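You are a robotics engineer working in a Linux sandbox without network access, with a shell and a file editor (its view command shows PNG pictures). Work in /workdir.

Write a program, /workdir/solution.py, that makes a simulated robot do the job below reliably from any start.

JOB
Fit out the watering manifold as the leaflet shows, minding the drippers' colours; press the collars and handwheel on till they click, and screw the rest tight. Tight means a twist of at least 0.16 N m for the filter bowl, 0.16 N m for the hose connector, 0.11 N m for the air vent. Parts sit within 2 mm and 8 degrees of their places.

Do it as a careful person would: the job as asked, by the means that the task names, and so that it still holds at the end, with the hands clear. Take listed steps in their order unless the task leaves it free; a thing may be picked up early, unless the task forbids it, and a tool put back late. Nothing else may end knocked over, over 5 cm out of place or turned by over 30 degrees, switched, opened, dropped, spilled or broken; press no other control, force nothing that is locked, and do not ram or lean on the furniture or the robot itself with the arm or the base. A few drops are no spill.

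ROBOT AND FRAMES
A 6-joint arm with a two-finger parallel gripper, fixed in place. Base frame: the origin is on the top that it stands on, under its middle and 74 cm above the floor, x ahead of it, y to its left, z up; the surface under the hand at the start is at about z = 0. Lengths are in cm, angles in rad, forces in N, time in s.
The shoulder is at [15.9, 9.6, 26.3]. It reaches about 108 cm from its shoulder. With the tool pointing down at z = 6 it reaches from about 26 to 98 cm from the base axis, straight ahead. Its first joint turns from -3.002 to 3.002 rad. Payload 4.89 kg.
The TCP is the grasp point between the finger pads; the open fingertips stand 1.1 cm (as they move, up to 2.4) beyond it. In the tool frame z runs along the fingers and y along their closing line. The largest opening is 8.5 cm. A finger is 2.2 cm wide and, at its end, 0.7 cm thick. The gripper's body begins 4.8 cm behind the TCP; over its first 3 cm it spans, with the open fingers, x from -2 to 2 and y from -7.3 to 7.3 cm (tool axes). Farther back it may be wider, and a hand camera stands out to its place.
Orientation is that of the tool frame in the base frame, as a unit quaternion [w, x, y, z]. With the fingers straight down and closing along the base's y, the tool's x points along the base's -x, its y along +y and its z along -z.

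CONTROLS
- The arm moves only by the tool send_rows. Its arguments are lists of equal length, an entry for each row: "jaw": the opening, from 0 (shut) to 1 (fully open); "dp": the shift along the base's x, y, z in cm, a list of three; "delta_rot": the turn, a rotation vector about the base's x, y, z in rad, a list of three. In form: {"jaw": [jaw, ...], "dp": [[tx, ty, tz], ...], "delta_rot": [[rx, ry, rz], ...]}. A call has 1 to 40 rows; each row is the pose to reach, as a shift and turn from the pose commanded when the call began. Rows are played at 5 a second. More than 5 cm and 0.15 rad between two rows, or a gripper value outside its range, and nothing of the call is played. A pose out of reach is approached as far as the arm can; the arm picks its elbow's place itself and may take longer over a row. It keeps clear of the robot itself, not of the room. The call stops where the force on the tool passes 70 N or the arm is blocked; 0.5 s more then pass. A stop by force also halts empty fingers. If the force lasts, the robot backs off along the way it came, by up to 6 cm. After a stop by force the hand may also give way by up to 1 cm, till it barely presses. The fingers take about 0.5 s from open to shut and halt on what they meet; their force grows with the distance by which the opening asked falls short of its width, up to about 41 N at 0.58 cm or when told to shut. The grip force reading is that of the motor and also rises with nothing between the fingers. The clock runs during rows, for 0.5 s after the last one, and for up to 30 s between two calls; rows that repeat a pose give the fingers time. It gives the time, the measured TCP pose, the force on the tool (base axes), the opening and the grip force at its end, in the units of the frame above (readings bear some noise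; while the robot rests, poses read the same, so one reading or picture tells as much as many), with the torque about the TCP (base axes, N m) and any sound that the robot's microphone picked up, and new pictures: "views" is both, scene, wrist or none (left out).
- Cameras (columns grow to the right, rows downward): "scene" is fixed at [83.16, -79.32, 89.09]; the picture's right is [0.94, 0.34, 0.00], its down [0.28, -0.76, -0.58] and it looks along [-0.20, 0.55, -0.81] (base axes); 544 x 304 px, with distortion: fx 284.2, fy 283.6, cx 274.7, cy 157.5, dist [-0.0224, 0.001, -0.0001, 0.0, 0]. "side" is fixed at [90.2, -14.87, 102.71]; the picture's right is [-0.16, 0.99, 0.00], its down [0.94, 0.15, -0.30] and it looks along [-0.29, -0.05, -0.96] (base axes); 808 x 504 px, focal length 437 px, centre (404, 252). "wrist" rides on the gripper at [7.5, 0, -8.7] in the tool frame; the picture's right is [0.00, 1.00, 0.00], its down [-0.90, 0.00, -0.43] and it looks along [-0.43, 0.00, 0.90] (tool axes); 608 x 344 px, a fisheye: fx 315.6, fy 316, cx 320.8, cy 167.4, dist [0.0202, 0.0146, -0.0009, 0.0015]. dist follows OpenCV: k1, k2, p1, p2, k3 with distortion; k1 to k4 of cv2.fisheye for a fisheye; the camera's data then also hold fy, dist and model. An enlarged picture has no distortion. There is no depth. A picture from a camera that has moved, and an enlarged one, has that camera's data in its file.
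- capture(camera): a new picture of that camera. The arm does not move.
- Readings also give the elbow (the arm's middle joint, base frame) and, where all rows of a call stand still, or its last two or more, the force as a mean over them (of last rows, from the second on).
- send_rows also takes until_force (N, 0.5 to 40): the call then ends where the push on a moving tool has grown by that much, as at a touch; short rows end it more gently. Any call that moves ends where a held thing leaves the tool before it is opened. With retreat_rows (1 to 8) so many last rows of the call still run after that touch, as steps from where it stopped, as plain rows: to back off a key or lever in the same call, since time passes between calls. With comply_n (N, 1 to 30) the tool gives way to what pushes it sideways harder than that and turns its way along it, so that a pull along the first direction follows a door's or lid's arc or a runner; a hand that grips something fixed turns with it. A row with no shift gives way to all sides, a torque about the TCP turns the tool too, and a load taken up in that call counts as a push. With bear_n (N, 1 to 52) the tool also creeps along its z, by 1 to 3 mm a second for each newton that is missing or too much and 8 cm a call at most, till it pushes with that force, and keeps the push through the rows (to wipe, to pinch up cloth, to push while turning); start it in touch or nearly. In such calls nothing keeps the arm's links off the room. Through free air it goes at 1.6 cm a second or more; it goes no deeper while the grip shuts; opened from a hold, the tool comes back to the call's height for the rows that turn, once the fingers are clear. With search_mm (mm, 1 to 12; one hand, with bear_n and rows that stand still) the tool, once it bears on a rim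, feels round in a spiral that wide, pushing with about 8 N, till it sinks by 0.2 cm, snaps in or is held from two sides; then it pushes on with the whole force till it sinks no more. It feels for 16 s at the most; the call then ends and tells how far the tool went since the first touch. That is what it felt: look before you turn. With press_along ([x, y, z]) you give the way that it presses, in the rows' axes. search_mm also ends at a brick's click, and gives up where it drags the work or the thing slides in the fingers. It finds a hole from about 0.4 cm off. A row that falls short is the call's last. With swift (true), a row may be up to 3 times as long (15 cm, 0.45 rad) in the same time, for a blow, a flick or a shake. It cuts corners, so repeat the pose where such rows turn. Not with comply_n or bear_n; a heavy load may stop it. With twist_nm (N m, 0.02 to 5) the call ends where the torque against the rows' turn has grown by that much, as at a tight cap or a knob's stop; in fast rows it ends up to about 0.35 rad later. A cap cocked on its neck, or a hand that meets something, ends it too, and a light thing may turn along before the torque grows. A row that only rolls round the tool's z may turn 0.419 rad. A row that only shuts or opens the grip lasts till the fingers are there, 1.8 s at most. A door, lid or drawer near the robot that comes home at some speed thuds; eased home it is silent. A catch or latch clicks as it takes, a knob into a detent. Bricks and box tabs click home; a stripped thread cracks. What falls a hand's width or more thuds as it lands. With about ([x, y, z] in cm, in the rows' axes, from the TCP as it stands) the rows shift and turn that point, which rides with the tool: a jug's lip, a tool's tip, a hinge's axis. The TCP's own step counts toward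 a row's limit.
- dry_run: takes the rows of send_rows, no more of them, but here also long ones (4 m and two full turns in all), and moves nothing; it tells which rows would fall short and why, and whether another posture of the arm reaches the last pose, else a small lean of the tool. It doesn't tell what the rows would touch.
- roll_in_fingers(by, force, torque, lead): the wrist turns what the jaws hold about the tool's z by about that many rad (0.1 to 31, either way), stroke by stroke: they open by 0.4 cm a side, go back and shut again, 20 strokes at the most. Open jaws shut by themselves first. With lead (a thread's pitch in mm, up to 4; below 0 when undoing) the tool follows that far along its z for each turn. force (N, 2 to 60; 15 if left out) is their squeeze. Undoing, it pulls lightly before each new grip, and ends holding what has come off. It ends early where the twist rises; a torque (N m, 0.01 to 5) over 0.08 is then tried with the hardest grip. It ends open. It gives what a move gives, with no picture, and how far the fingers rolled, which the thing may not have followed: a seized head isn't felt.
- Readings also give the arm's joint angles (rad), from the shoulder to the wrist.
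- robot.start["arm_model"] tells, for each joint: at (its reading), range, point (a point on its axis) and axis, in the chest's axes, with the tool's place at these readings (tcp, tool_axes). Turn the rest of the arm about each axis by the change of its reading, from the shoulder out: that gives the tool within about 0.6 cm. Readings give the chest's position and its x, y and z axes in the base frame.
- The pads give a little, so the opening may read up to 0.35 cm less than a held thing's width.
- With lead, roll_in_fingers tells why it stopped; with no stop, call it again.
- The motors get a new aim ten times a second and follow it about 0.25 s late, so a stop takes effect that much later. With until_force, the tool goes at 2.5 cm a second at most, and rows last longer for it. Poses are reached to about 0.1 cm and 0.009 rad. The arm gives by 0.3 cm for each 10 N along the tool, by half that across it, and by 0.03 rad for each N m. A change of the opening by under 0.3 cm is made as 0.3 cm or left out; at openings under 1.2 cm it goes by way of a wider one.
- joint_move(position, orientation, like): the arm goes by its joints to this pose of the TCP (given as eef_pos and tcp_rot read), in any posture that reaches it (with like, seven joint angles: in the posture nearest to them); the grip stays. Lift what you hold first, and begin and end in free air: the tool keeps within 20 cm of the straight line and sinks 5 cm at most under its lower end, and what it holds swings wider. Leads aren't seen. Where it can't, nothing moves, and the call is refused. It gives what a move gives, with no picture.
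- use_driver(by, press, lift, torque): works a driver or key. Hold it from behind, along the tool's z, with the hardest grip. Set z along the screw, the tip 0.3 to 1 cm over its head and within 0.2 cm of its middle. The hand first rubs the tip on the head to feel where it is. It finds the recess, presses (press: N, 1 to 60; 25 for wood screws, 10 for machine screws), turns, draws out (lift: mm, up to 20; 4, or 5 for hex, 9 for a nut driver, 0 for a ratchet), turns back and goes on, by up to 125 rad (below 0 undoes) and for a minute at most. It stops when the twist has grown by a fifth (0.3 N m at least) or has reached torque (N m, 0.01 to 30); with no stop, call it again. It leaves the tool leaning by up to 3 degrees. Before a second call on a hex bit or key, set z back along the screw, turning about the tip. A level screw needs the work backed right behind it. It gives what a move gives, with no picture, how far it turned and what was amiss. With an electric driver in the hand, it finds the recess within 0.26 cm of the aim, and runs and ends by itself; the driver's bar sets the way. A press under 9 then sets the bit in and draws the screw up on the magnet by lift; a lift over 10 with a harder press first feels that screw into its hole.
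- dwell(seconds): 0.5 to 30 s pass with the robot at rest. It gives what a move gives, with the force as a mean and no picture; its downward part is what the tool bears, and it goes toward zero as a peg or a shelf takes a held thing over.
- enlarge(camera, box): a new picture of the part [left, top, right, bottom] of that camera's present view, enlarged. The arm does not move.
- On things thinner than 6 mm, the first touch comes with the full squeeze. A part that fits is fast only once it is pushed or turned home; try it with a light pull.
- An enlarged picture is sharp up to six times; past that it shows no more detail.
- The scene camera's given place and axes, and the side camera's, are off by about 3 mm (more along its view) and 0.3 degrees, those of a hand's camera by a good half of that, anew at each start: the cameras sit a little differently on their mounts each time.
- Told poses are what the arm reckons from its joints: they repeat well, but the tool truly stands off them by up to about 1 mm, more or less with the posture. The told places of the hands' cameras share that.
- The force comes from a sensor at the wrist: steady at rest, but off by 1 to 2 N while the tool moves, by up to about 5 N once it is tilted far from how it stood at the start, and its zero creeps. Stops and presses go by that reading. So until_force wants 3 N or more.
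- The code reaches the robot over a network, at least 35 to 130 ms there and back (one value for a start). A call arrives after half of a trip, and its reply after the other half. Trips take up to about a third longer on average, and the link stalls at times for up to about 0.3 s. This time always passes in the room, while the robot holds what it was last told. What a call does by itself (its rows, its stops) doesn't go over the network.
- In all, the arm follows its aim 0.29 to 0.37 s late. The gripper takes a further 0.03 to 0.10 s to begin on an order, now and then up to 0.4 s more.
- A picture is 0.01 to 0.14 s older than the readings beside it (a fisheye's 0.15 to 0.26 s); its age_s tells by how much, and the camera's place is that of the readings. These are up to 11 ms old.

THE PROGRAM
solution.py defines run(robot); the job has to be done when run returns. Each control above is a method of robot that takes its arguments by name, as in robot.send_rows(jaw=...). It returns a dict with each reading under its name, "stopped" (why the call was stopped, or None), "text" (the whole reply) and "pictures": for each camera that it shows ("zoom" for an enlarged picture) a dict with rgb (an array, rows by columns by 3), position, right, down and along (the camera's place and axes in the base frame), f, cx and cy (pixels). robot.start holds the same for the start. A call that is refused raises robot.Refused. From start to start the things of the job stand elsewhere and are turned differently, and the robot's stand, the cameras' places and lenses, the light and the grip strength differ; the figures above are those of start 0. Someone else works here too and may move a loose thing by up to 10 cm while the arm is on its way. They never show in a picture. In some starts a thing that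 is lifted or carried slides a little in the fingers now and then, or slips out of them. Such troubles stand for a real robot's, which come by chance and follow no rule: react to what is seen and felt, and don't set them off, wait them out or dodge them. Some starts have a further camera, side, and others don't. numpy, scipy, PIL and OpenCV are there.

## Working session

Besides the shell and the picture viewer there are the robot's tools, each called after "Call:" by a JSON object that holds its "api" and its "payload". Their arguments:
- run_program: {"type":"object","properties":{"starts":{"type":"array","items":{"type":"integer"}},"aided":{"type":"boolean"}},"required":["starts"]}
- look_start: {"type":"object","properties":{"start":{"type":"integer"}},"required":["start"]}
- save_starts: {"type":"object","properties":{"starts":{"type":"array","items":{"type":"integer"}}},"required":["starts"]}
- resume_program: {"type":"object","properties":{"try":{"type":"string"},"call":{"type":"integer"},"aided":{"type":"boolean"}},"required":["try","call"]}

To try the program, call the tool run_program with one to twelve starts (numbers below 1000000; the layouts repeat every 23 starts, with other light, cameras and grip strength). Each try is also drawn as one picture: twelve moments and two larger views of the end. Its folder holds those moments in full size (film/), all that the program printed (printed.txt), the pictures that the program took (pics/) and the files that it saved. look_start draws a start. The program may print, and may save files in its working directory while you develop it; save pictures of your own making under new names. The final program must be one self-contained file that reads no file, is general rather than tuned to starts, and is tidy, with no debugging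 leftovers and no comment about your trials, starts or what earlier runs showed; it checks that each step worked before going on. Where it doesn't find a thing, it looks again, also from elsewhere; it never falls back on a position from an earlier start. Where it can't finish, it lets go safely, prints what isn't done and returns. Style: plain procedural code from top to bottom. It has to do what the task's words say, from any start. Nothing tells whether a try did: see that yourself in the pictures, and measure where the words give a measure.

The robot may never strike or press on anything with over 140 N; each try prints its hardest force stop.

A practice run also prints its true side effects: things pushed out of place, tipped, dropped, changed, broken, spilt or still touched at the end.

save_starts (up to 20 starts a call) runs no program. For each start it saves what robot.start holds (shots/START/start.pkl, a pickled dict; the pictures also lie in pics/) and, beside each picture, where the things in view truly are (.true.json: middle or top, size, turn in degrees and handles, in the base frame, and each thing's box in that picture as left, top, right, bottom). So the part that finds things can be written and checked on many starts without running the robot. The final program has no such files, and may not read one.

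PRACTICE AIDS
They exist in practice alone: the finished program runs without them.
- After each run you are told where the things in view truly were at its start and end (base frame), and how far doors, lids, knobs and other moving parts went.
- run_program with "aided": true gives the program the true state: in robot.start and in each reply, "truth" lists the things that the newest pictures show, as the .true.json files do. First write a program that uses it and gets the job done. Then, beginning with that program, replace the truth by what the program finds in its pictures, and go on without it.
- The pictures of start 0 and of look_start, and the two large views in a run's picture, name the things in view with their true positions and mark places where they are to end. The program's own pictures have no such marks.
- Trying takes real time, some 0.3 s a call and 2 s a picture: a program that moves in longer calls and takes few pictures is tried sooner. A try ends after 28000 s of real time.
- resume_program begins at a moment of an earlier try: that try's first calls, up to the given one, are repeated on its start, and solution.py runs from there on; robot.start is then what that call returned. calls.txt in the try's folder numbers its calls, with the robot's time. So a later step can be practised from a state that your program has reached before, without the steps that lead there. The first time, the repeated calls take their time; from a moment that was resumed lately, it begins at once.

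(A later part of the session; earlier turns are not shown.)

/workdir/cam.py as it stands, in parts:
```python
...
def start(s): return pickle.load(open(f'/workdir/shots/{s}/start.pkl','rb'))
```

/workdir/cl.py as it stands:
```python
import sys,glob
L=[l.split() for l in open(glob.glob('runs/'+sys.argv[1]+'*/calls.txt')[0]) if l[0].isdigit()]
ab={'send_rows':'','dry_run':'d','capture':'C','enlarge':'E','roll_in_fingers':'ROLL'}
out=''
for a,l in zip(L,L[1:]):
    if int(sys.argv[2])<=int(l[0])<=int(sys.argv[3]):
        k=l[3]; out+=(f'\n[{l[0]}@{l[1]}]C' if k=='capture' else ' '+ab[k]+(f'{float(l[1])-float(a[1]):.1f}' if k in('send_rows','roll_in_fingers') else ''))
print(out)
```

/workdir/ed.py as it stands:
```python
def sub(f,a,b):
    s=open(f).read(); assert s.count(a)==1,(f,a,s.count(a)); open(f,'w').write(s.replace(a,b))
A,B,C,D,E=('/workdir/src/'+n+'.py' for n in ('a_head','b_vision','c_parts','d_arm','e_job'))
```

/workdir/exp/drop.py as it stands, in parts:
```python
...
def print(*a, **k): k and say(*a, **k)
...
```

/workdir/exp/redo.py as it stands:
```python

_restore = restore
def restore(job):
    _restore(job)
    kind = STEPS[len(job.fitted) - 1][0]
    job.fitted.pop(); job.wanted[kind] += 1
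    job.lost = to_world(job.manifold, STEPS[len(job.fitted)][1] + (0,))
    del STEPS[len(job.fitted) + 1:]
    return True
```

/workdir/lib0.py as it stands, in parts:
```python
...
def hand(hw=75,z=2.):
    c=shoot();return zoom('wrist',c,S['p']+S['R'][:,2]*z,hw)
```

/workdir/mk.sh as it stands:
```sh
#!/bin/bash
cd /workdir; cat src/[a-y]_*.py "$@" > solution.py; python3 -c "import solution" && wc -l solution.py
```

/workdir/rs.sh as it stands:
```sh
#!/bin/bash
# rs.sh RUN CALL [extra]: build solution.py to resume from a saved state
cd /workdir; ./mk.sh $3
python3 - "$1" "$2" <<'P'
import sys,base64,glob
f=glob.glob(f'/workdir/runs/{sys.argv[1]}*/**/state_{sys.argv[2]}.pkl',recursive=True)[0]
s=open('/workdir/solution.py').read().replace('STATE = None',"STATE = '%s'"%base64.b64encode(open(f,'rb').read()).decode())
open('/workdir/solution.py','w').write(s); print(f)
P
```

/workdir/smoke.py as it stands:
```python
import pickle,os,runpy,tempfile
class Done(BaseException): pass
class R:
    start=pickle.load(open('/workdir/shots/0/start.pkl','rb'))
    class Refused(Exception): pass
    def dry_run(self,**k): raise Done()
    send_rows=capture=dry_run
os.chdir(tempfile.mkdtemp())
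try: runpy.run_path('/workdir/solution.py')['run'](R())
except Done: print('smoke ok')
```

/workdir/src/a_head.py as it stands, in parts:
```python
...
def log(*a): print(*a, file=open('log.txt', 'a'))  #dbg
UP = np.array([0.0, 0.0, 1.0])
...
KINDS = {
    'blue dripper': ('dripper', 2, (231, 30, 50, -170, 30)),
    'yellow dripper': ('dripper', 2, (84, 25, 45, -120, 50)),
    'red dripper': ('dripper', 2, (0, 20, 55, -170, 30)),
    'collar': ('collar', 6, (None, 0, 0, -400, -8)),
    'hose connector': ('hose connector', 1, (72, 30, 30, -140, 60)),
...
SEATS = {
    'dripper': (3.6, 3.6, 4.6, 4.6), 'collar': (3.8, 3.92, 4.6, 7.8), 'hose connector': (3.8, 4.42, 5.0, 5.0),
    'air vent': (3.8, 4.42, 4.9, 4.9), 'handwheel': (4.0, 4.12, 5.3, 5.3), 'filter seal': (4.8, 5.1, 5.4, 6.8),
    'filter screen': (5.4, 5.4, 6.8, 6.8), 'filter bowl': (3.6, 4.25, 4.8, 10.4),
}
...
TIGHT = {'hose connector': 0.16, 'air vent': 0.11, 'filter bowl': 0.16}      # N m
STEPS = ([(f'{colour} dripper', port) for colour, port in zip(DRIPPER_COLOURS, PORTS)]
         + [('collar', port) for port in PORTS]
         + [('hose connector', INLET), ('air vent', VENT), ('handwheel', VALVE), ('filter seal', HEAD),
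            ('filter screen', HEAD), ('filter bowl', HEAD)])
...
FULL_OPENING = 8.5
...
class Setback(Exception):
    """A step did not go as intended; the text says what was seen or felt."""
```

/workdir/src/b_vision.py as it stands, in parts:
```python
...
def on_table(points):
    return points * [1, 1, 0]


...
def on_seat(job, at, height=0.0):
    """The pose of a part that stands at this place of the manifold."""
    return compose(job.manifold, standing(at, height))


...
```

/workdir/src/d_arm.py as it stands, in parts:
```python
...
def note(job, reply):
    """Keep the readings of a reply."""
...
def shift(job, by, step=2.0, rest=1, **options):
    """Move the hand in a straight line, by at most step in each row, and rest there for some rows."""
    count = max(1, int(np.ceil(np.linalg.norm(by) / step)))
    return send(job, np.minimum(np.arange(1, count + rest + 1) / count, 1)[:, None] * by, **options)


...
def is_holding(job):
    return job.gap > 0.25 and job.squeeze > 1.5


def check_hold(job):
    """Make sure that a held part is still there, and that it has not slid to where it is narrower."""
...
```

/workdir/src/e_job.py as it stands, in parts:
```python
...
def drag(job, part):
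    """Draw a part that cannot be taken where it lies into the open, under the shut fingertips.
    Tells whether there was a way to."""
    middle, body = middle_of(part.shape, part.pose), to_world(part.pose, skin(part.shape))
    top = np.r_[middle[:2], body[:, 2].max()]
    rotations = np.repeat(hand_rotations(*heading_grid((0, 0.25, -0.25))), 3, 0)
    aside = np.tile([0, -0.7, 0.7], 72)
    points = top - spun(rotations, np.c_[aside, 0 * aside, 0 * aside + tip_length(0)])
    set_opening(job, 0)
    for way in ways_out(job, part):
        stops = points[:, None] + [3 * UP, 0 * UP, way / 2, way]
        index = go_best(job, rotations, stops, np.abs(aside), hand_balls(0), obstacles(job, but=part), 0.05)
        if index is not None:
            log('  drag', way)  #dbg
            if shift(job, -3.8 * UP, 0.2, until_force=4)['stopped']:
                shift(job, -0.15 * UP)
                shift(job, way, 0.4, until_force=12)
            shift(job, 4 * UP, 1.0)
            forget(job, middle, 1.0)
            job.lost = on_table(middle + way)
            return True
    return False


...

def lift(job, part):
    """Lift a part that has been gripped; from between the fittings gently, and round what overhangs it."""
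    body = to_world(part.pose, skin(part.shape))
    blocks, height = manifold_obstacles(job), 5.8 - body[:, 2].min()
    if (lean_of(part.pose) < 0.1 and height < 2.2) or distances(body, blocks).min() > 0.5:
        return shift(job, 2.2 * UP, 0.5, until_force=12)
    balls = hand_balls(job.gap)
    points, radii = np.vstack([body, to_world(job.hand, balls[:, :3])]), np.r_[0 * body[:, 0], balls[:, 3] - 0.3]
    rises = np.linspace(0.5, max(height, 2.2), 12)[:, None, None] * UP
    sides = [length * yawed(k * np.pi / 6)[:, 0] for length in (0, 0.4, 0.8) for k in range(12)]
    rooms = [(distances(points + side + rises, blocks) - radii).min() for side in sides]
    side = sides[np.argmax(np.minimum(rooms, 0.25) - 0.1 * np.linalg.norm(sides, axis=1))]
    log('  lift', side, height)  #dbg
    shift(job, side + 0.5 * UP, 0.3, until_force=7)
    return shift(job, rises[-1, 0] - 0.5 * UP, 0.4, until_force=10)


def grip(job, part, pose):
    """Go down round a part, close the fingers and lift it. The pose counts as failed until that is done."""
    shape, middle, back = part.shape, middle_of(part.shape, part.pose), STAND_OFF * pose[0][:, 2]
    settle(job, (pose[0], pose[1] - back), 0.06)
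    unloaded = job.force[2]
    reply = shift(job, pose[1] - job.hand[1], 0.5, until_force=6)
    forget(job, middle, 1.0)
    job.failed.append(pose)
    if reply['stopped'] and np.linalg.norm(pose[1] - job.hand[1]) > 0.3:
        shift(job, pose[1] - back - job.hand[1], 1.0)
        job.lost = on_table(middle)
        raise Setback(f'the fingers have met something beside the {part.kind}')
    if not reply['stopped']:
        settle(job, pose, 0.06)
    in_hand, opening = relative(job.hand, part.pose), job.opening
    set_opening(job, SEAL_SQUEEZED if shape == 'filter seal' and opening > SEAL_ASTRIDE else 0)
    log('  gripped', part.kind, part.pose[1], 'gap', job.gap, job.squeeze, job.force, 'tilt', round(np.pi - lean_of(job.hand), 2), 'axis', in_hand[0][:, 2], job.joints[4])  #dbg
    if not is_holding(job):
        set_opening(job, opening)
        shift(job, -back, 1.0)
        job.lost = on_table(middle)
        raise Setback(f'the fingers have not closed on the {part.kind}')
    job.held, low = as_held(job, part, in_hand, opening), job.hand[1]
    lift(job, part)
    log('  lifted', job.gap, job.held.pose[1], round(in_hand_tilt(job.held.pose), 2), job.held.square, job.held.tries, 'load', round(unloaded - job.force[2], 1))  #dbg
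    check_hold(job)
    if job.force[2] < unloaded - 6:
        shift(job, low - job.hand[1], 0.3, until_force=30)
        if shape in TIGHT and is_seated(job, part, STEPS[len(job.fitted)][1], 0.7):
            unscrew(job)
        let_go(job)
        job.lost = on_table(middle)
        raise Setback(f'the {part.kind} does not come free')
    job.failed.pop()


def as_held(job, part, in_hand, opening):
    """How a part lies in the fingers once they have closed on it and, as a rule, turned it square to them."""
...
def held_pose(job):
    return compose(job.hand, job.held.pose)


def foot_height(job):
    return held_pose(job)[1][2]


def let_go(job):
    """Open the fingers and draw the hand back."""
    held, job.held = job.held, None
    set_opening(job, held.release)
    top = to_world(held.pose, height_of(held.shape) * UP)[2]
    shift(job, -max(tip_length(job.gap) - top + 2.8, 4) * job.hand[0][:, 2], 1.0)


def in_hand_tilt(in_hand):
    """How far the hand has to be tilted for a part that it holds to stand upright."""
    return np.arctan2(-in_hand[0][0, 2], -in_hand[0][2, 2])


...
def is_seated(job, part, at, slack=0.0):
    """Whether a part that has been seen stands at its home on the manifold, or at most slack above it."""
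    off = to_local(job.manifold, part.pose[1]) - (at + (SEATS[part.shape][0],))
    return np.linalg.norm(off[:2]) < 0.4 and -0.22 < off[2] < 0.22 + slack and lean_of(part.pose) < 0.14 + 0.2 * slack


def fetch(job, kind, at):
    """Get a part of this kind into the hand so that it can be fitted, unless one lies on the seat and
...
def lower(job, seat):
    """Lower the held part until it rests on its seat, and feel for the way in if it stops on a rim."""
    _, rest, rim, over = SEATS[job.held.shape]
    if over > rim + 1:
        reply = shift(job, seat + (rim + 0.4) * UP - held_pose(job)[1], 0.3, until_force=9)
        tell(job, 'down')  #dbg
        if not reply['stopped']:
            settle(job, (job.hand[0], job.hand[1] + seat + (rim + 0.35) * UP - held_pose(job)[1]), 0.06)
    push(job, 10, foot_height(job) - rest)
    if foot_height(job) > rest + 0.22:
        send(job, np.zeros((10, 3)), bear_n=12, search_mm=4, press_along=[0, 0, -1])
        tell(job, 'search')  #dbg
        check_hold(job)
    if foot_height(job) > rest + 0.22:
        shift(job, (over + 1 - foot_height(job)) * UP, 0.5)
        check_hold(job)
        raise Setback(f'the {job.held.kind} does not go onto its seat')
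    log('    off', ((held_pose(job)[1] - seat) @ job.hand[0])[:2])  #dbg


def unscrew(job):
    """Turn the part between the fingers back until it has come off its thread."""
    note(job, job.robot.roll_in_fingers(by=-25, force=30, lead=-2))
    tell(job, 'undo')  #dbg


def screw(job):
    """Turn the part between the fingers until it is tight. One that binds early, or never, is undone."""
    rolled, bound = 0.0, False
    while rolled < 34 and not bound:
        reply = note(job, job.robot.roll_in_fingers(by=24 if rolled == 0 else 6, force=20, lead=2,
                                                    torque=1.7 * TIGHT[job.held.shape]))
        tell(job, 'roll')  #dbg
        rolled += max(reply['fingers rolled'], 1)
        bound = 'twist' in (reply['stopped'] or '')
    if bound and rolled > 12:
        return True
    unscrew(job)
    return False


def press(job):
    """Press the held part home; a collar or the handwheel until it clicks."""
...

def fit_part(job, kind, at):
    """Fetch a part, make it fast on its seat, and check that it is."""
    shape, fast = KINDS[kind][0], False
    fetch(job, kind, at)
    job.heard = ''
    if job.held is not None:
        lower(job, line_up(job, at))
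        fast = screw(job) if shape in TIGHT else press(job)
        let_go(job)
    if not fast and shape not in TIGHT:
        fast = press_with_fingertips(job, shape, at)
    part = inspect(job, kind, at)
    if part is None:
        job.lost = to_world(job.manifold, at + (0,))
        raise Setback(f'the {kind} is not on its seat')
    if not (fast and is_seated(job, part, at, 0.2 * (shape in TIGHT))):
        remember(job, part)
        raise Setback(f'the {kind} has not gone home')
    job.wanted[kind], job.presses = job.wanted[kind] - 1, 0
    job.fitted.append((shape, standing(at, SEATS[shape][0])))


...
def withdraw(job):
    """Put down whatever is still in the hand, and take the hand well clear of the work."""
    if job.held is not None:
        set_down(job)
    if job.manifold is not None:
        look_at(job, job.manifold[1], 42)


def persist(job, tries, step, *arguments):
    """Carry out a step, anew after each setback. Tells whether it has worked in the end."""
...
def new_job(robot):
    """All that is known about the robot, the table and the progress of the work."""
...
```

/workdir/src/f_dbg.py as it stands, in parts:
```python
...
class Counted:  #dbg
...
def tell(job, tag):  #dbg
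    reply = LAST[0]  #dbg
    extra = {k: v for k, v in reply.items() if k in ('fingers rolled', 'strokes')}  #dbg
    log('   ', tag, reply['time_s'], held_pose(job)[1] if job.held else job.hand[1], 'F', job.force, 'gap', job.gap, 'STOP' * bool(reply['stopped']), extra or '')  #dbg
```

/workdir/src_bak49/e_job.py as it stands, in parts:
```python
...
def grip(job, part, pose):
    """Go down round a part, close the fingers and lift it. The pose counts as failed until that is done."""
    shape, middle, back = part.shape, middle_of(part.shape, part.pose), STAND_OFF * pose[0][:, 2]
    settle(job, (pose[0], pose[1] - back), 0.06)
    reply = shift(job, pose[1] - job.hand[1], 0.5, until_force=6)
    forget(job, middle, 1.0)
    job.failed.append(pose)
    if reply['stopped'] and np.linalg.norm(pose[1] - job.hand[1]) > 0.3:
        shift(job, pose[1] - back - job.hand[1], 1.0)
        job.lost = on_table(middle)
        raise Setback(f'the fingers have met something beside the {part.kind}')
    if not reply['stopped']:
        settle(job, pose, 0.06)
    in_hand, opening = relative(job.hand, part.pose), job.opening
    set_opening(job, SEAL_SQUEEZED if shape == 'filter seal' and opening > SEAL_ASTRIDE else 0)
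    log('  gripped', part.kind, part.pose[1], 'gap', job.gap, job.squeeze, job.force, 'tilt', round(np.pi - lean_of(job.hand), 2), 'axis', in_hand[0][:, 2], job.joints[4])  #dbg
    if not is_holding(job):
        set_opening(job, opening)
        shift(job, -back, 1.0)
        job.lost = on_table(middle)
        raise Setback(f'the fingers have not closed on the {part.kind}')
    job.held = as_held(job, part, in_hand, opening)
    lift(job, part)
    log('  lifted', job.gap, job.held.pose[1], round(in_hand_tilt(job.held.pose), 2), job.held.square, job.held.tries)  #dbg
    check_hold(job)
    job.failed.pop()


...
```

Call:
{"api": "resume_program", "payload": {"try": "061_start1054", "call": 584}}

```text
start 1054: the program ran to its end; ended at 1841 s after 479 calls; force stops 0; side effects: none; picture: runs/062_start1054/film.png
truly, at the start (base frame, cm): watering manifold middle [32.7, 11.0, 3.4], turned -61.0 degrees; blue dripper middle [20.6, 30.7, 2.7], turned -48.0 degrees; yellow dripper middle [17.8, 33.8, 2.7], turned -48.0 degrees; red dripper middle [15.0, 36.9, 2.7], turned -48.0 degrees; red dripper middle [18.3, 39.9, 2.7], turned -48.0 degrees; blue dripper middle [23.9, 33.6, 2.7], turned -48.0 degrees; yellow dripper middle [21.1, 36.8, 2.7], turned -48.0 degrees; filter seal middle [41.5, -11.2, 0.4], turned -59.0 degrees; filter screen middle [53.1, 2.2, 2.5], turned -71.0 degrees; locking collar middle [6.3, 41.7, 0.8], turned -57.0 degrees; locking collar middle [13.8, 25.1, 0.8], turned -40.0 degrees; locking collar middle [-3.0, 16.9, 0.8], turned -33.0 degrees; locking collar middle [14.3, 45.4, 0.8], turned -56.0 degrees; locking collar middle [3.9, 23.7, 0.8], turned -26.0 degrees; locking collar middle [8.4, 28.7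, 0.8], turned -6.0 degrees; filter bowl middle [60.5, -7.6, 3.9], turned -14.0 degrees
truly, at the end (base frame, cm): watering manifold middle [46.3, -3.8, 3.4], turned -127.0 degrees; blue dripper middle [39.8, -6.8, 5.7], turned -174.0 degrees; yellow dripper middle [37.3, -10.1, 5.7], turned 174.0 degrees; red dripper middle [42.3, -3.4, 5.7], turned 170.0 degrees; red dripper middle [44.8, 0.0, 5.7], turned -175.0 degrees; blue dripper middle [49.9, 6.6, 5.7], turned -146.0 degrees; yellow dripper middle [47.3, 3.3, 5.7], turned -161.0 degrees; filter seal middle [47.9, -8.6, 5.2], turned -100.0 degrees; filter screen middle [47.9, -8.6, 7.9], turned -123.0 degrees; locking collar middle [47.3, 3.3, 4.6], turned 163.0 degrees; locking collar middle [42.3, -3.4, 4.6], turned -167.0 degrees; locking collar middle [37.2, -10.1, 4.6], turned 143.0 degrees; locking collar middle [49.9, 6.7, 4.6], turned 18.0 degrees; locking collar middle [39.8, -6.8, 4.6], turned -169.0 degrees; locking collar middle [44.8, -0.1, 4.6], turned -125.0 degrees; filter bowl middle [47.9, -8.5, 7.6], turned 30.0 degrees
Setback: the manifold is not where it was.
Setback: the manifold is not where it was.
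Setback: the manifold is not where it was.
Setback: the hand does not get to its place.
Setback: the hand does not get to its place.
Setback: no filter bowl is to be seen.
Setback: no filter bowl is to be seen.
Setback: no filter bowl is to be seen.
Not fitted: filter bowl.
calls 1063 time 1840.4
```

```bash
cd /workdir && cut -c1-200 runs/062_start1054/log.txt | head -90
```

```text
== 0 ('get_ready',) call 0 t 1096.7
== 17 ('fit_part', 'filter bowl') call 584 t 1096.7
  suspects [-0.25, -0.15, -0.37, 0.52, 0.72, 0.19, 0.21, -0.24, 0.33]
  examined filter bowl [37.993 11.119  7.459] lean 0.0 0.74 [2.78  4.198 7.459]
  approach 0.0 6.6 0.05
  again 0.81 0.48 [ 0.024 -0.017 -0.   ] False
  gripped filter bowl [38.03  11.097  3.584] gap 4.77 43.8 [-0.05 -0.75  2.51] tilt 0.0 axis [-0.003 -0.001 -1.   ] -1.569
  lift [0. 0. 0.] 2.205771185475688
  lifted 4.77 [0.032 0.    6.336] 0.0 True 0 load 0.1
  manifold quality 0.123104832842064
SETBACK the manifold is not where it was 629
== 17 ('fit_part', 'filter bowl') call 629 t 1163.2
  manifold quality 0.1158048977387211
SETBACK the manifold is not where it was 635
== 17 ('fit_part', 'filter bowl') call 635 t 1171.5
  manifold quality 0.12668115728265122
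SETBACK the manifold is not where it was 641
== 17 ('fit_part', 'filter bowl') call 641 t 1179.0
SETBACK the hand does not get to its place 648
== 17 ('fit_part', 'filter bowl') call 648 t 1189.3
SETBACK the hand does not get to its place 655
== 17 ('fit_part', 'filter bowl') call 655 t 1196.8
  set down [47.986 -8.948  2.814] lean 0.0 tilt 0.01 low 2.8 0.0
  approach 0.0 6.6 0.05
  again 0.28 0.16 [-0.08   0.713 -0.   ] False
  suspects [0.6, 0.45, 0.3, 0.25, 0.54]
  examined filter bowl [47.789 -8.208  6.529] lean 0.11 0.33 [24.411  2.931  6.529]
  suspects [0.42, 0.54, 0.41, 0.38, 0.29]
  suspects [0.54, 0.48, 0.3, 0.42, 0.29]
  suspects [0.64, 0.49, 0.36, 0.54, 0.43]
  examined filter bowl [55.966  0.745  0.388] lean 1.46 0.29 [20.793 14.503  0.388]
  suspects [0.69, 0.33, 0.66, 0.5, 0.36]
  examined filter bowl [42.739 -9.566  0.424] lean 2.12 0.29 [23.042 -2.116  0.424]
  examined filter bowl [48.821 -2.189  2.518] lean 0.56 0.24 [19.731  6.853  2.518]
  suspects [0.5, 0.49, 0.43, 0.49, 0.48]
  suspects [0.47, 0.46, 0.64, 0.34, 0.3, -0.2, 0.15, -0.44, 0.26, 0.04]
  examined filter bowl [51.936  3.78   0.988] lean 1.44 0.41 [16.141 12.55   0.988]
  suspects [0.38, 0.33, 0.31, 0.59, -0.17, 0.17, -0.17]
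  examined filter bowl [47.794 -8.325  4.565] lean 0.03 0.22 [24.515  2.876  4.565]
  suspects []
  suspects []
  suspects []
  suspects []
SETBACK no filter bowl is to be seen 842
== 17 ('fit_part', 'filter bowl') call 842 t 1483.1
  suspects [0.47, 0.55, 0.32, 0.5, 0.35]
  suspects []
  suspects []
  suspects []
  suspects [0.29, 0.66, 0.33, 0.55, 0.46]
  examined filter bowl [47.928 -8.518  5.001] lean 0.0 0.39 [24.749  2.895  5.001]
  suspects [0.48, 0.35, 0.38, 0.31, 0.3]
  suspects [0.36, 0.34, 0.33, 0.65, 0.15, 0.36, 0.09]
  examined filter bowl [47.917 -8.516  5.003] lean 0.0 0.33 [24.742  2.886  5.003]
  suspects [0.46, 0.19, 0.38, -0.46, 0.21, -0.01, -0.4, -0.27]
  suspects []
  suspects [0.31, 0.45, 0.42, 0.42, 0.65]
  examined filter bowl [ 42.359 -14.669   0.837] lean 1.49 0.34 [27.26  -5.013  0.836]
SETBACK no filter bowl is to be seen 950
== 17 ('fit_part', 'filter bowl') call 950 t 1650.3
  suspects [0.53, 0.7, 0.34, 0.4, 0.4]
  examined filter bowl [47.919 -8.537  5.   ] lean 0.0 0.32 [24.76   2.877  5.   ]
  suspects []
  suspects []
  suspects [0.4, 0.39]
  suspects [0.42, 0.42, 0.42, 0.42, 0.47]
  suspects [0.39, 0.48, 0.49, 0.42, 0.42]
  suspects [0.35, 0.27, 0.39, 0.59, -0.16, 0.2, 0.05]
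  examined filter bowl [47.948 -8.609  5.021] lean 0.03 0.29 [24.838  2.866  5.021]
  suspects [0.45, 0.3, -0.11, 0.2, -0.37, -0.44, 0.05]
  suspects []
  suspects [0.36, 0.43, 0.4, 0.35, 0.59]
  examined filter bowl [ 72.27  -13.071   0.09 ] lean 1.39 0.4 [40.939 21.633  0.09 ]
SETBACK no filter bowl is to be seen 1060
== 17 ('withdraw',) call 1060 t 1831.6
```

```bash
cd /workdir && python3 - <<'E'
from ed import *
sub(E,"""    unloaded = job.force[2]
""","")
sub(E,"""    lift(job, part)
    log('  lifted', job.gap, job.held.pose[1], round(in_hand_tilt(job.held.pose), 2), job.held.square, job.held.tries, 'load', round(unloaded - job.force[2], 1))  #dbg
    check_hold(job)
    if job.force[2] < unloaded - 6:
        shift(job, low - job.hand[1], 0.3, until_force=30)
""","""    caught = lift(job, part)['stopped']
    log('  lifted', job.gap, job.held.pose[1], round(in_hand_tilt(job.held.pose), 2), job.held.square, job.held.tries, 'CAUGHT' * bool(caught), round(job.hand[1][2] - low[2], 1))  #dbg
    check_hold(job)
    if caught:
        shift(job, low - job.hand[1], 0.3, until_force=6)
""")
sub(E,'''    """Lift a part that has been gripped; from between the fittings gently, and round what overhangs it."""''','''    """Lift a part that has been gripped, with less force than would lift the manifold; from between the
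    fittings round what overhangs it."""''')
sub(E,"0.4, until_force=10)","0.4, until_force=12)")
E
./rs.sh 061_start1054 584 exp/redo.py
```

```text
2067 solution.py
/workdir/runs/061_start1054/state_584.pkl
```

Call:
{"api": "resume_program", "payload": {"try": "061_start1054", "call": 584}}

```text
start 1054: the program ran to its end; ended at 1567 s after 188 calls; force stops 0; side effects: none; picture: runs/063_start1054/film.png
truly, at the start (base frame, cm): watering manifold middle [32.7, 11.0, 3.4], turned -61.0 degrees; blue dripper middle [20.6, 30.7, 2.7], turned -48.0 degrees; yellow dripper middle [17.8, 33.8, 2.7], turned -48.0 degrees; red dripper middle [15.0, 36.9, 2.7], turned -48.0 degrees; red dripper middle [18.3, 39.9, 2.7], turned -48.0 degrees; blue dripper middle [23.9, 33.6, 2.7], turned -48.0 degrees; yellow dripper middle [21.1, 36.8, 2.7], turned -48.0 degrees; filter seal middle [41.5, -11.2, 0.4], turned -59.0 degrees; filter screen middle [53.1, 2.2, 2.5], turned -71.0 degrees; locking collar middle [6.3, 41.7, 0.8], turned -57.0 degrees; locking collar middle [13.8, 25.1, 0.8], turned -40.0 degrees; locking collar middle [-3.0, 16.9, 0.8], turned -33.0 degrees; locking collar middle [14.3, 45.4, 0.8], turned -56.0 degrees; locking collar middle [3.9, 23.7, 0.8], turned -26.0 degrees; locking collar middle [8.4, 28.7, 0.8], turned -6.0 degrees; filter bowl middle [60.5, -7.6, 3.9], turned -14.0 degrees
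truly, at the end (base frame, cm): watering manifold middle [33.3, 12.5, 3.4], turned -70.0 degrees; blue dripper middle [32.2, 5.5, 5.7], turned -118.0 degrees; yellow dripper middle [33.6, 1.5, 5.7], turned -133.0 degrees; red dripper middle [30.8, 9.5, 5.7], turned -134.0 degrees; red dripper middle [29.3, 13.4, 5.7], turned -118.0 degrees; blue dripper middle [26.5, 21.3, 5.7], turned -86.0 degrees; yellow dripper middle [27.9, 17.4, 5.7], turned -103.0 degrees; locking collar middle [27.9, 17.3, 4.6], turned -140.0 degrees; locking collar middle [30.8, 9.4, 4.6], turned -111.0 degrees; locking collar middle [33.6, 1.5, 4.6], turned -160.0 degrees; locking collar middle [26.5, 21.3, 4.6], turned 75.0 degrees; locking collar middle [32.2, 5.5, 4.6], turned -112.0 degrees; locking collar middle [29.3, 13.4, 4.6], turned -68.0 degrees; filter bowl middle [38.2, 11.3, 7.5], turned -69.0 degrees; hose connector middle [33.5, 23.8, 5.8], turned -17.0 degrees; air vent middle [40.6, 4.0, 5.5], turned 3.0 degrees
Setback: the filter bowl does not come free.
Setback: the filter bowl does not come free.
Setback: the filter bowl does not come free.
The manifold is fitted out.
calls 772 time 1567.0
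```

```bash
cd /workdir && cut -c1-200 runs/063_start1054/log.txt | head -90; cat exp/undo.py
```

```text
== 0 ('get_ready',) call 0 t 1096.7
== 17 ('fit_part', 'filter bowl') call 584 t 1096.7
  suspects [-0.29, 0.27, -0.37, -0.32, 0.72, 0.32, -0.4, -0.41, 0.34]
  examined filter bowl [37.994 11.102  7.454] lean 0.0 0.78 [2.796 4.191 7.454]
  approach 0.0 6.6 0.05
  again 0.8 0.45 [ 0.033  0.022 -0.   ] False
  gripped filter bowl [38.045 11.122  3.579] gap 4.77 43.5 [ 0.74 -0.36  0.89] tilt 0.0 axis [-0.005  0.006 -1.   ] -1.574
  lift [0. 0. 0.] 2.2126964898760413
  lifted 4.77 [ 0.015 -0.     6.331] 0.0 True 0 CAUGHT -0.0
    undo 1218.2 [38.117 11.225  4.08 ] F [-0.62 -0.23 -0.54] gap 7.04  {'fingers rolled': -13.631, 'strokes': 6}
SETBACK the filter bowl does not come free 624
== 17 ('fit_part', 'filter bowl') call 624 t 1222.3
  suspects [-0.4, -0.49, -0.12, 0.44, -0.54, 0.89, 0.51, 0.22, -0.43, 0.29]
  examined filter bowl [38.022 11.12   7.89 ] lean 0.0 0.76 [2.795 4.224 7.89 ]
  approach 0.0 6.6 0.05
  again 0.7 0.47 [ 0.006 -0.005  0.   ] False
  gripped filter bowl [38.037 11.107  4.015] gap 4.77 44.1 [0.27 0.   0.57] tilt 0.01 axis [-0.008 -0.006 -1.   ] -1.574
  lifted 4.77 [0.064 0.    6.364] 0.01 True 0 CAUGHT 0.0
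      stopped it has come off its thread and is still held 1322.2 [38.07 11.13 11.15]
    undo 1322.2 [38.067 11.152  4.785] F [-0.2  0.6 -0.6] gap 4.77 STOP {'fingers rolled': -8.029, 'strokes': 4}
SETBACK the filter bowl does not come free 669
== 17 ('fit_part', 'filter bowl') call 669 t 1326.1
  suspects [-0.44, -0.49, 0.34, 0.46, -0.54, 0.88, 0.17, 0.2, -0.37, 0.36]
  examined filter bowl [38.049 11.128  8.027] lean 0.01 0.73 [2.801 4.251 8.027]
  approach 0.0 6.6 0.05
  again 0.67 0.48 [-0.022  0.001  0.   ] False
  gripped filter bowl [38.05  11.127  4.152] gap 4.8 43.0 [ 0.25 -0.41  0.38] tilt 0.0 axis [-0.003 -0.004 -1.   ] -1.567
  lifted 4.8 [-0.007  0.     6.328] 0.0 True 0 CAUGHT 0.0
      stopped it has come off its thread and is still held 1398.0 [38.01 11.15 10.99]
    undo 1398.0 [38.004 11.15   4.662] F [ 0.  -0.8 -0.9] gap 4.8 STOP {'fingers rolled': -2.269, 'strokes': 2}
SETBACK the filter bowl does not come free 714
== 17 ('fit_part', 'filter bowl') call 714 t 1401.9
  suspects [0.22, -0.48, 0.32, -0.26, 0.44, 0.87, 0.56, -0.47, 0.2, -0.48]
  examined filter bowl [38.047 11.141  8.019] lean 0.0 0.78 [2.788 4.257 8.019]
  approach 0.0 6.6 0.05
  again 0.81 0.38 [0.009 0.006 0.   ] False
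  gripped filter bowl [38.066 11.148  4.144] gap 4.72 43.8 [ 0.23 -0.29  0.38] tilt 0.0 axis [ 0.    -0.004 -1.   ] -1.571
  lifted 4.72 [0.013 0.    6.336] -0.0 True 0  2.2
  seat [38.042 11.159  0.   ] 0.57 [ 0.001 -0.04   0.   ] 0.51
  held [0.013 0.    6.336] [([-0.03, -0.01, 6.35], -0.01, 0.71), ([-0.03, -0.01, 6.35], -0.01, 0.62)] 
    down 1476.3 [38.006 11.098  5.14 ] F [ 0.4 -1.1 -1. ] gap 4.72  
    push 10 1478.7 [38.066 11.148  4.19 ] F [  0.9  -0.1 -10.1] gap 4.72 STOP 
    off [0.049 0.005]
    roll 1556.0 [38.116 11.456  3.53 ] F [-0.5   0.03  0.53] gap 7.01 STOP {'fingers rolled': 18.745, 'strokes': 8}
  manifold quality 0.1283509865236543
  inspect [-0.027  0.008 -0.06 ] 0.61 0.48
== 18 ('withdraw',) call 768 t 1559.9


def run(robot):
    robot = Counted(robot)
    job = new_job(robot)
    restore(job)
    real, count = robot.inner.roll_in_fingers, [0]
    def roll(**k):
        count[0] += 1
        robot.calls += 1
        if count[0] == 1:
            r = real(**{**k, 'by': 6}); r['stopped'] = 'twist (pretended)'; return r
        r = real(**k); print({a: r.get(a) for a in ('stopped', 'fingers rolled', 'finger_gap', 'eef_pos')}); return r
    robot.roll_in_fingers = roll
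    print(persist(job, 3, fit_part, *STEPS[len(job.fitted)]))
    # pull a collar loose, then mend
    at = PORTS[2]
    rotations, stops = seat_ways(job, 'collar', at, upright_grip('collar'))
    index = go_best(job, rotations, stops, np.zeros(24), hand_balls(3.8), obstacles(job), 0)
    set_opening(job, 3.8); settle(job, (rotations[index], stops[index, 1])); settle(job, (rotations[index], stops[index, 2] + 0.2 * UP))
    set_opening(job, 0)
    for k in range(3):
        r = shift(job, 0.4 * UP, 0.1); print('pull', job.force, r.get('heard'), job.hand[1])
        if job.popped: break
    set_opening(job, 3.8); shift(job, 6 * UP, 1)
    print('popped', job.popped)
    job.popped = job.popped or [job.hand[1]]
    while job.popped:
        print(persist(job, 1, mend))
    withdraw(job)
```

```bash
cd /workdir && grep -h "heard" runs/*/log.txt | awk '{$NF=""; print}' | sort | uniq -c | sort -rn | head -20; ls runs/061_start1054 | grep -v state_; grep -c "manifold quality" runs/04[02]*/log.txt | tr '\n' ' '
```

```text
    290 heard snap 
     15 heard thud 
      2 heard pop 
calls.txt
film
film.png
log.txt
pics
printed.txt
solution.py
runs/040_start1012/log.txt:0 runs/040_start1013/log.txt:1 runs/040_start1014/log.txt:0 runs/040_start1015/log.txt:0 runs/040_start1016/log.txt:0 runs/040_start1017/log.txt:0 runs/040_start1018/log.txt:0 runs/040_start1019/log.txt:0 runs/040_start1020/log.txt:0 runs/040_start1021/log.txt:0 runs/040_start1022/log.txt:0 runs/040_start1023/log.txt:0 runs/042_start1024/log.txt:0 runs/042_start1025/log.txt:0 runs/042_start1026/log.txt:0 runs/042_start1027/log.txt:0 runs/042_start1028/log.txt:0 runs/042_start1029/log.txt:0 runs/042_start1030/log.txt:0 runs/042_start1031/log.txt:0 runs/042_start1032/log.txt:0 runs/042_start1033/log.txt:0 runs/042_start1034/log.txt:0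 
```

```bash
cd /workdir && python3 - <<'E'
from ed import *
sub(E,'''def lift(job, part):
    """Lift a part that has been gripped, with less force than would lift the manifold; from between the
    fittings round what overhangs it."""
''','''def draw_up(job, height):
    """Raise the held part, with less force than would lift the manifold. One that is caught is let go again."""
    held, low = job.held, job.hand[1]
    caught = shift(job, height * UP, 0.5, until_force=12)['stopped']
    check_hold(job)
    if caught:
        shift(job, low - job.hand[1], 0.3, until_force=6)
        job.lost = on_table(held_pose(job)[1])
        let_go(job)
        raise Setback(f'the {held.kind} does not come free')


def unscrew(job):
    """Turn the held part back until it has come off its thread."""
    any(note(job, job.robot.roll_in_fingers(by=-25, force=30, lead=-2))['stopped'] for _ in range(3))
    tell(job, 'undo')  #dbg
    job.opening = 0 if is_holding(job) else min(job.gap, FULL_OPENING)
    check_hold(job)


def lift(job, part):
    """Lift a part that has been gripped: off its thread if it is on that, and round what overhangs it."""
    if part.shape in TIGHT and is_seated(job, part, dict(STEPS)[part.kind], 0.7):
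        unscrew(job)
''')
sub(E,"        return shift(job, 2.2 * UP, 0.5, until_force=12)\n","        return draw_up(job, 2.2)\n")
sub(E,"    return shift(job, rises[-1, 0] - 0.5 * UP, 0.4, until_force=12)\n","    return draw_up(job, max(height, 2.2) - 0.5)\n")
s=open(E).read()
a=s.index("    job.held, low = as_held("); b=s.index("    job.failed.pop()")
s=s[:a]+'''    job.held = as_held(job, part, in_hand, opening)
    lift(job, part)
    log('  lifted', job.gap, job.held.pose[1], round(in_hand_tilt(job.held.pose), 2), job.held.square, job.held.tries)  #dbg
'''+s[b:]
a=s.index('def unscrew(job):\n    """Turn the part between'); b=s.index("def screw(job):")
s=s[:a]+s[b:]
open(E,'w').write(s)
sub(E,'''        shift(job, (over + 1 - foot_height(job)) * UP, 0.5)
        check_hold(job)
''','''        draw_up(job, over + 1 - foot_height(job))
''')
sub(E,'''    if bound and rolled > 12:
        return True
    unscrew(job)
    return False
''','''    if not bound or rolled < 12:
        unscrew(job)
        draw_up(job, SEATS[job.held.shape][3] + 1 - foot_height(job))
        raise Setback(f'the {job.held.kind} has not run down its thread')
''')
sub(E,'''        fast = screw(job) if shape in TIGHT else press(job)
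        let_go(job)
    if not fast and shape not in TIGHT:
''','''        if shape in TIGHT:
            screw(job)
        fast = shape in TIGHT or press(job)
        let_go(job)
    if not fast:
''')
E
./rs.sh 061_start1054 584 exp/redo.py; python3 smoke.py
```

```text
2075 solution.py
/workdir/runs/061_start1054/state_584.pkl
smoke ok
```

Call:
{"api": "resume_program", "payload": {"try": "061_start1054", "call": 584}}

```text
start 1054: the program ran to its end; ended at 1383 s after 62 calls; force stops 0; side effects: none; picture: runs/064_start1054/film.png
truly, at the start (base frame, cm): watering manifold middle [32.7, 11.0, 3.4], turned -61.0 degrees; blue dripper middle [20.6, 30.7, 2.7], turned -48.0 degrees; yellow dripper middle [17.8, 33.8, 2.7], turned -48.0 degrees; red dripper middle [15.0, 36.9, 2.7], turned -48.0 degrees; red dripper middle [18.3, 39.9, 2.7], turned -48.0 degrees; blue dripper middle [23.9, 33.6, 2.7], turned -48.0 degrees; yellow dripper middle [21.1, 36.8, 2.7], turned -48.0 degrees; filter seal middle [41.5, -11.2, 0.4], turned -59.0 degrees; filter screen middle [53.1, 2.2, 2.5], turned -71.0 degrees; locking collar middle [6.3, 41.7, 0.8], turned -57.0 degrees; locking collar middle [13.8, 25.1, 0.8], turned -40.0 degrees; locking collar middle [-3.0, 16.9, 0.8], turned -33.0 degrees; locking collar middle [14.3, 45.4, 0.8], turned -56.0 degrees; locking collar middle [3.9, 23.7, 0.8], turned -26.0 degrees; locking collar middle [8.4, 28.7, 0.8], turned -6.0 degrees; filter bowl middle [60.5, -7.6, 3.9], turned -14.0 degrees
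truly, at the end (base frame, cm): watering manifold middle [33.4, 12.2, 3.4], turned -62.0 degrees; blue dripper middle [33.4, 5.1, 5.7], turned -109.0 degrees; yellow dripper middle [35.4, 1.3, 5.7], turned -124.0 degrees; red dripper middle [31.3, 8.8, 5.7], turned -125.0 degrees; red dripper middle [29.3, 12.4, 5.7], turned -109.0 degrees; blue dripper middle [25.3, 19.8, 5.7], turned -80.0 degrees; yellow dripper middle [27.3, 16.1, 5.7], turned -95.0 degrees; locking collar middle [27.4, 16.1, 4.6], turned -131.0 degrees; locking collar middle [31.4, 8.7, 4.6], turned -102.0 degrees; locking collar middle [35.4, 1.3, 4.6], turned -151.0 degrees; locking collar middle [25.4, 19.8, 4.6], turned 83.0 degrees; locking collar middle [33.4, 5.0, 4.6], turned -103.0 degrees; locking collar middle [29.4, 12.4, 4.6], turned -59.0 degrees; filter bowl middle [38.4, 11.7, 7.5], turned -131.0 degrees; hose connector middle [31.9, 23.3, 5.8], turned -9.0 degrees; air vent middle [41.9, 4.9, 5.5], turned 12.0 degrees
The manifold is fitted out.
calls 646 time 1382.8
```

```bash
cd /workdir && cut -c1-200 runs/064_start1054/log.txt; cat > exp/early.py <<'E'

def run(robot):
    robot = Counted(robot)
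    job = new_job(robot)
    restore(job)
    real, count = robot.inner.roll_in_fingers, [0]
    def roll(**k):
        count[0] += 1
        robot.calls += 1
        if count[0] == 1:
            r = real(**{**k, 'by': 6}); r['stopped'] = 'twist (pretended)'; return r
        r = real(**k); print({a: r.get(a) for a in ('stopped', 'fingers rolled', 'finger_gap', 'eef_pos')}, r['text'][-400:]); return r
    robot.roll_in_fingers = roll
    for _ in range(2):
        count[0] = 0
        print(persist(job, 3, fit_part, *STEPS[len(job.fitted)]))
    withdraw(job)
E
./rs.sh 061_start1047 399 exp/early.py
```

```text
== 0 ('get_ready',) call 0 t 1096.7
== 17 ('fit_part', 'filter bowl') call 584 t 1096.7
  suspects [-0.27, 0.26, -0.16, -0.05, 0.73, 0.26, -0.4, 0.24, 0.05]
  examined filter bowl [38.002 11.097  7.46 ] lean 0.01 0.76 [2.804 4.196 7.46 ]
  approach 0.0 6.6 0.05
  again 0.78 0.44 [ 0.003  0.013 -0.   ] False
  gripped filter bowl [38.026 11.108  3.585] gap 4.77 43.3 [ 0.15 -0.43  2.05] tilt 0.0 axis [-0.001  0.008 -1.   ] -1.571
      stopped it has come off its thread and is still held 1272.2 [38.08 11.26 11.28]
    undo 1272.2 [38.05  11.254  4.925] F [ 0.4  0.6 -0.1] gap 4.72 STOP {'fingers rolled': -9.442, 'strokes': 6}
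  lift [0. 0. 0.] 2.20887111134445
  lifted 4.72 [0.002 0.    6.355] 0.0 True 0
  seat [38.125 11.166  0.   ] 0.59 [ 0.029 -0.027  0.   ] 0.58
  held [0.002 0.    6.355] [([-0.05, -0.01, 6.4], -0.0, 0.68), ([-0.09, -0.01, 6.46], -0.02, 0.6)] 
    down 1289.5 [38.143 11.1    5.191] F [ 0.7 -0.7 -0.2] gap 4.72  
    push 10 1296.5 [38.155 11.144  4.221] F [-1.2  2.7  4. ] gap 4.72 STOP 
    off [0.009 0.002]
    roll 1371.8 [38.345 11.778  3.642] F [-0.88  0.2  -0.16] gap 6.96 STOP {'fingers rolled': 18.361, 'strokes': 8}
  manifold quality 0.12476622631420867
  inspect [-0.018 -0.001 -0.048] 0.63 0.46
== 18 ('withdraw',) call 642 t 1375.7
2083 solution.py
/workdir/runs/061_start1047/state_399.pkl
```

Call:
{"api": "resume_program", "payload": {"try": "061_start1047", "call": 399}}

```text
start 1047: the program ran to its end; ended at 904 s after 88 calls; force stops 0; side effects: none; picture: runs/065_start1047/film.png
truly, at the start (base frame, cm): watering manifold middle [35.4, 9.2, 3.4], turned -46.0 degrees; blue dripper middle [22.2, 27.3, 2.7], turned -41.0 degrees; yellow dripper middle [19.0, 30.1, 2.7], turned -41.0 degrees; red dripper middle [15.8, 32.9, 2.7], turned -41.0 degrees; red dripper middle [18.7, 36.2, 2.7], turned -41.0 degrees; blue dripper middle [25.0, 30.6, 2.7], turned -41.0 degrees; yellow dripper middle [21.9, 33.4, 2.7], turned -41.0 degrees; filter seal middle [36.8, -11.5, 0.4], turned -69.0 degrees; filter screen middle [59.3, -3.8, 2.5], turned -73.0 degrees; locking collar middle [-1.2, 33.5, 0.8], turned -34.0 degrees; locking collar middle [2.0, 26.2, 0.8], turned -80.0 degrees; locking collar middle [8.3, 19.6, 0.8], turned -20.0 degrees; locking collar middle [5.5, 36.2, 0.8], turned -24.0 degrees; locking collar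 middle [16.8, 23.0, 0.8], turned -48.0 degrees; locking collar middle [10.9, 15.4, 0.8], turned -48.0 degrees; filter bowl middle [63.0, 3.9, 3.9], turned -60.0 degrees
truly, at the end (base frame, cm): watering manifold middle [35.4, 9.2, 3.4], turned -46.0 degrees; blue dripper middle [37.3, 2.3, 5.7], turned -102.0 degrees; yellow dripper middle [40.3, -0.7, 5.7], turned -102.0 degrees; red dripper middle [34.4, 5.3, 5.7], turned -102.0 degrees; red dripper middle [31.5, 8.3, 5.7], turned -102.0 degrees; blue dripper middle [25.7, 14.4, 5.7], turned -72.0 degrees; yellow dripper middle [28.6, 11.3, 5.7], turned -88.0 degrees; filter seal middle [36.8, -11.5, 0.4], turned -69.0 degrees; filter screen middle [59.3, -3.8, 2.5], turned -73.0 degrees; locking collar middle [28.6, 11.3, 4.6], turned -95.0 degrees; locking collar middle [34.5, 5.3, 4.6], turned -169.0 degrees; locking collar middle [37.4, 2.3, 4.6], turned -95.0 degrees; locking collar middle [25.7, 14.3, 4.6], turned -54.0 degrees; locking collar middle [31.5, 8.3, 4.6], turned -93.0 degrees; locking collar middle [40.3, -0.7, 4.6], turned -139.0 degrees; filter bowl middle [63.0, 3.9, 3.9], turned -60.0 degrees
{'stopped': 'it has come off its thread and is still held', 'fingers rolled': -8.378, 'finger_gap': 2.75, 'eef_pos': [30.84, 19.53, 7.9]} 002, 0.133, 0.991, 0.001]
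wrist_force: [-0.4, 0.6, -1.1]
moment: [-0.09, -0.06, -0.02]
finger_gap: 2.75
gripper_force: 45.5
joint angles: [0.227, 0.421, 0.0, 2.15, -0.569, -1.571, -2.648]
elbow: [22.71, 4.6, 65.1]
chest position: [0.01, 0.0, 26.32]
chest axes: [[1.0, 0.0, 0.0], [0.0, 1.0, 0.0], [0.0, 0.0, 1.0]]
fingers rolled: -8.378
strokes: 3
stopped: it has come off its thread and is still held
Setback: the hose connector has not run down its thread.
{'stopped': 'the twist at the wrist rose to the torque asked for', 'fingers rolled': 18.675, 'finger_gap': 4.2, 'eef_pos': [30.93, 19.46, 6.74]} 0.5, 0.3, -0.4]
mean force: [-0.36, 0.17, -0.39]
moment: [-0.05, -0.06, -0.01]
finger_gap: 4.2
gripper_force: 0.1
joint angles: [0.225, 0.459, 0.0, 2.142, -0.557, -1.569, -0.328]
elbow: [24.21, 4.91, 64.41]
chest position: [0.01, 0.0, 26.32]
chest axes: [[1.0, 0.0, 0.0], [0.0, 1.0, 0.0], [0.0, 0.0, 1.0]]
fingers rolled: 18.675
strokes: 8
stopped: the twist at the wrist rose to the torque asked for
True
{'stopped': 'it has come off its thread and is still held', 'fingers rolled': -8.901, 'finger_gap': 2.48, 'eef_pos': [45.56, 4.47, 8.2]}  0.385, 0.923, -0.002]
wrist_force: [0.4, 0.0, -0.2]
moment: [-0.02, 0.08, -0.01]
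finger_gap: 2.48
gripper_force: 45.6
joint angles: [-0.227, 0.552, 0.0, 1.894, -0.693, -1.576, -2.578]
elbow: [27.79, -4.29, 62.48]
chest position: [0.01, 0.0, 26.32]
chest axes: [[1.0, 0.0, 0.0], [0.0, 1.0, 0.0], [0.0, 0.0, 1.0]]
fingers rolled: -8.901
strokes: 4
stopped: it has come off its thread and is still held
Setback: the air vent has not run down its thread.
{'stopped': 'the twist at the wrist rose to the torque asked for', 'fingers rolled': 18.762, 'finger_gap': 3.59, 'eef_pos': [45.55, 4.48, 6.96]}  [0.7, 0.3, -0.5]
mean force: [0.67, 0.49, -0.4]
moment: [-0.08, 0.1, -0.01]
finger_gap: 3.59
gripper_force: 0.0
joint angles: [-0.227, 0.571, 0.0, 1.902, -0.658, -1.574, -0.356]
elbow: [28.61, -4.51, 62.0]
chest position: [0.01, 0.0, 26.32]
chest axes: [[1.0, 0.0, 0.0], [0.0, 1.0, 0.0], [0.0, 0.0, 1.0]]
fingers rolled: 18.762
strokes: 8
stopped: the twist at the wrist rose to the torque asked for
True
```

```bash
cd /workdir && python3 - <<'E'
from ed import *
sub(E,'''        draw_up(job, over + 1 - foot_height(job))
''','')
sub(E,'''        draw_up(job, SEATS[job.held.shape][3] + 1 - foot_height(job))
''','')
sub(E,'''    shape, fast = KINDS[kind][0], False
    fetch(job, kind, at)
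''','''    shape, fast = KINDS[kind][0], False
    if job.held is not None:
        leave_seat(job, at)
    fetch(job, kind, at)
''')
sub(E,'''def fit_part(job, kind, at):''','''def leave_seat(job, at):
    """Raise the held part off its seat, if a setback has left it there."""
    way = on_seat(job, at, SEATS[job.held.shape][3])[1] - held_pose(job)[1]
    if way[2] > 0 and np.linalg.norm(way[:2]) < 2:
        draw_up(job, way[2] + 1)


def fit_part(job, kind, at):''')
E
cat > exp/nothing.py <<'E'

def run(robot):
    print({k: v for k, v in robot.start.items() if k in ('time_s', 'eef_pos', 'wrist_force', 'finger_gap', 'stopped', 'gripper_force')})
E
./mk.sh exp/nothing.py; python3 cl.py 050_start1048 500 530; python3 cl.py 061_start1048 468 490; ls runs/050_start1048/pics | sort -n | awk -F_ '$1>490 && $1<540' | tr '\n' ' '
```

```text
2076 solution.py
 1.4 1.1 6.2 4.0 2.2 2.2 1.4
[507@869.7]C E d 2.7 1.4
[512@876.0]C E 3.4 1.0 1.1 1.0 1.4 1.5 d 4.6 4.4 1.4 1.7 d 1.2 1.3
[528@901.4]C E 1.4
 E d 2.7 1.4
[472@823.0]C E 1.3 3.1 1.6 1.9 d 4.7 4.3 1.5 1.6 d 1.3 1.2
[486@846.8]C E 1.3 3.0 1.7
499_wrist.json 499_wrist.png 500_zoom.json 500_zoom.png 508_wrist.json 508_wrist.png 510_wrist.json 510_wrist.png 511_zoom.json 511_zoom.png 521_wrist.json 521_wrist.png 522_zoom.json 522_zoom.png 526_wrist.json 526_wrist.png 527_zoom.json 527_zoom.png 534_wrist.json 534_wrist.png 536_wrist.json 536_wrist.png 537_zoom.json 537_zoom.png 
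```

Call:
{"api": "resume_program", "payload": {"try": "050_start1048", "call": 518}}

```text
start 1048: the program ran to its end; ended at 884 s after 0 calls; force stops 1, the hardest at 80 N; side effects: dm seal is still touched; picture: runs/066_start1048/film.png
truly, at the start (base frame, cm): watering manifold middle [66.5, -30.5, 3.4], turned -32.0 degrees; blue dripper middle [56.7, 1.6, 2.7], turned -18.0 degrees; yellow dripper middle [52.7, 2.9, 2.7], turned -18.0 degrees; red dripper middle [48.7, 4.2, 2.7], turned -18.0 degrees; red dripper middle [50.1, 8.4, 2.7], turned -18.0 degrees; blue dripper middle [58.0, 5.8, 2.7], turned -18.0 degrees; yellow dripper middle [54.0, 7.1, 2.7], turned -18.0 degrees; filter seal middle [85.5, -47.5, 0.4], turned -66.0 degrees; filter screen middle [96.4, -31.1, 2.5], turned -39.0 degrees; locking collar middle [35.6, -2.6, 0.8], turned -52.0 degrees; locking collar middle [50.7, -16.5, 0.8], turned -73.0 degrees; locking collar middle [43.6, -30.6, 0.8], turned -27.0 degrees; locking collar middle [37.9, 2.4, 0.8], turned -57.0 degrees; locking collar middle [42.8, -11.9, 0.8], turned -12.0 degrees; locking collar middle [48.0, -6.2, 0.8], turned -27.0 degrees; filter bowl middle [95.8, -42.4, 3.9], turned -41.0 degrees
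truly, at the end (base frame, cm): watering manifold middle [66.5, -30.5, 3.4], turned -32.0 degrees; blue dripper middle [55.7, -27.9, 5.7], turned -51.0 degrees; yellow dripper middle [59.4, -30.1, 5.7], turned -50.0 degrees; red dripper middle [66.5, -34.5, 5.7], turned -49.0 degrees; red dripper middle [62.9, -32.3, 5.7], turned -48.0 degrees; blue dripper middle [70.0, -36.7, 5.7], turned -50.0 degrees; yellow dripper middle [73.6, -38.9, 5.7], turned -50.0 degrees; filter seal middle [85.5, -47.5, 0.4], turned -65.0 degrees; filter screen middle [96.4, -31.1, 2.5], turned -39.0 degrees; locking collar middle [73.7, -38.9, 4.6], turned -88.0 degrees; locking collar middle [62.9, -32.3, 4.6], turned -75.0 degrees; locking collar middle [59.3, -30.0, 4.6], turned -37.0 degrees; locking collar middle [70.1, -36.7, 4.6], turned -74.0 degrees; locking collar middle [66.5, -34.5, 4.6], turned -4.0 degrees; locking collar middle [55.8, -27.8, 4.6], turned -44.0 degrees; filter bowl middle [95.8, -42.4, 3.9], turned -41.0 degrees
{'stopped': None, 'time_s': 884.0, 'eef_pos': [86.02, -47.7, 2.72], 'wrist_force': [-0.4, -1.1, 0.4], 'finger_gap': 2.83, 'gripper_force': 3.9}
```

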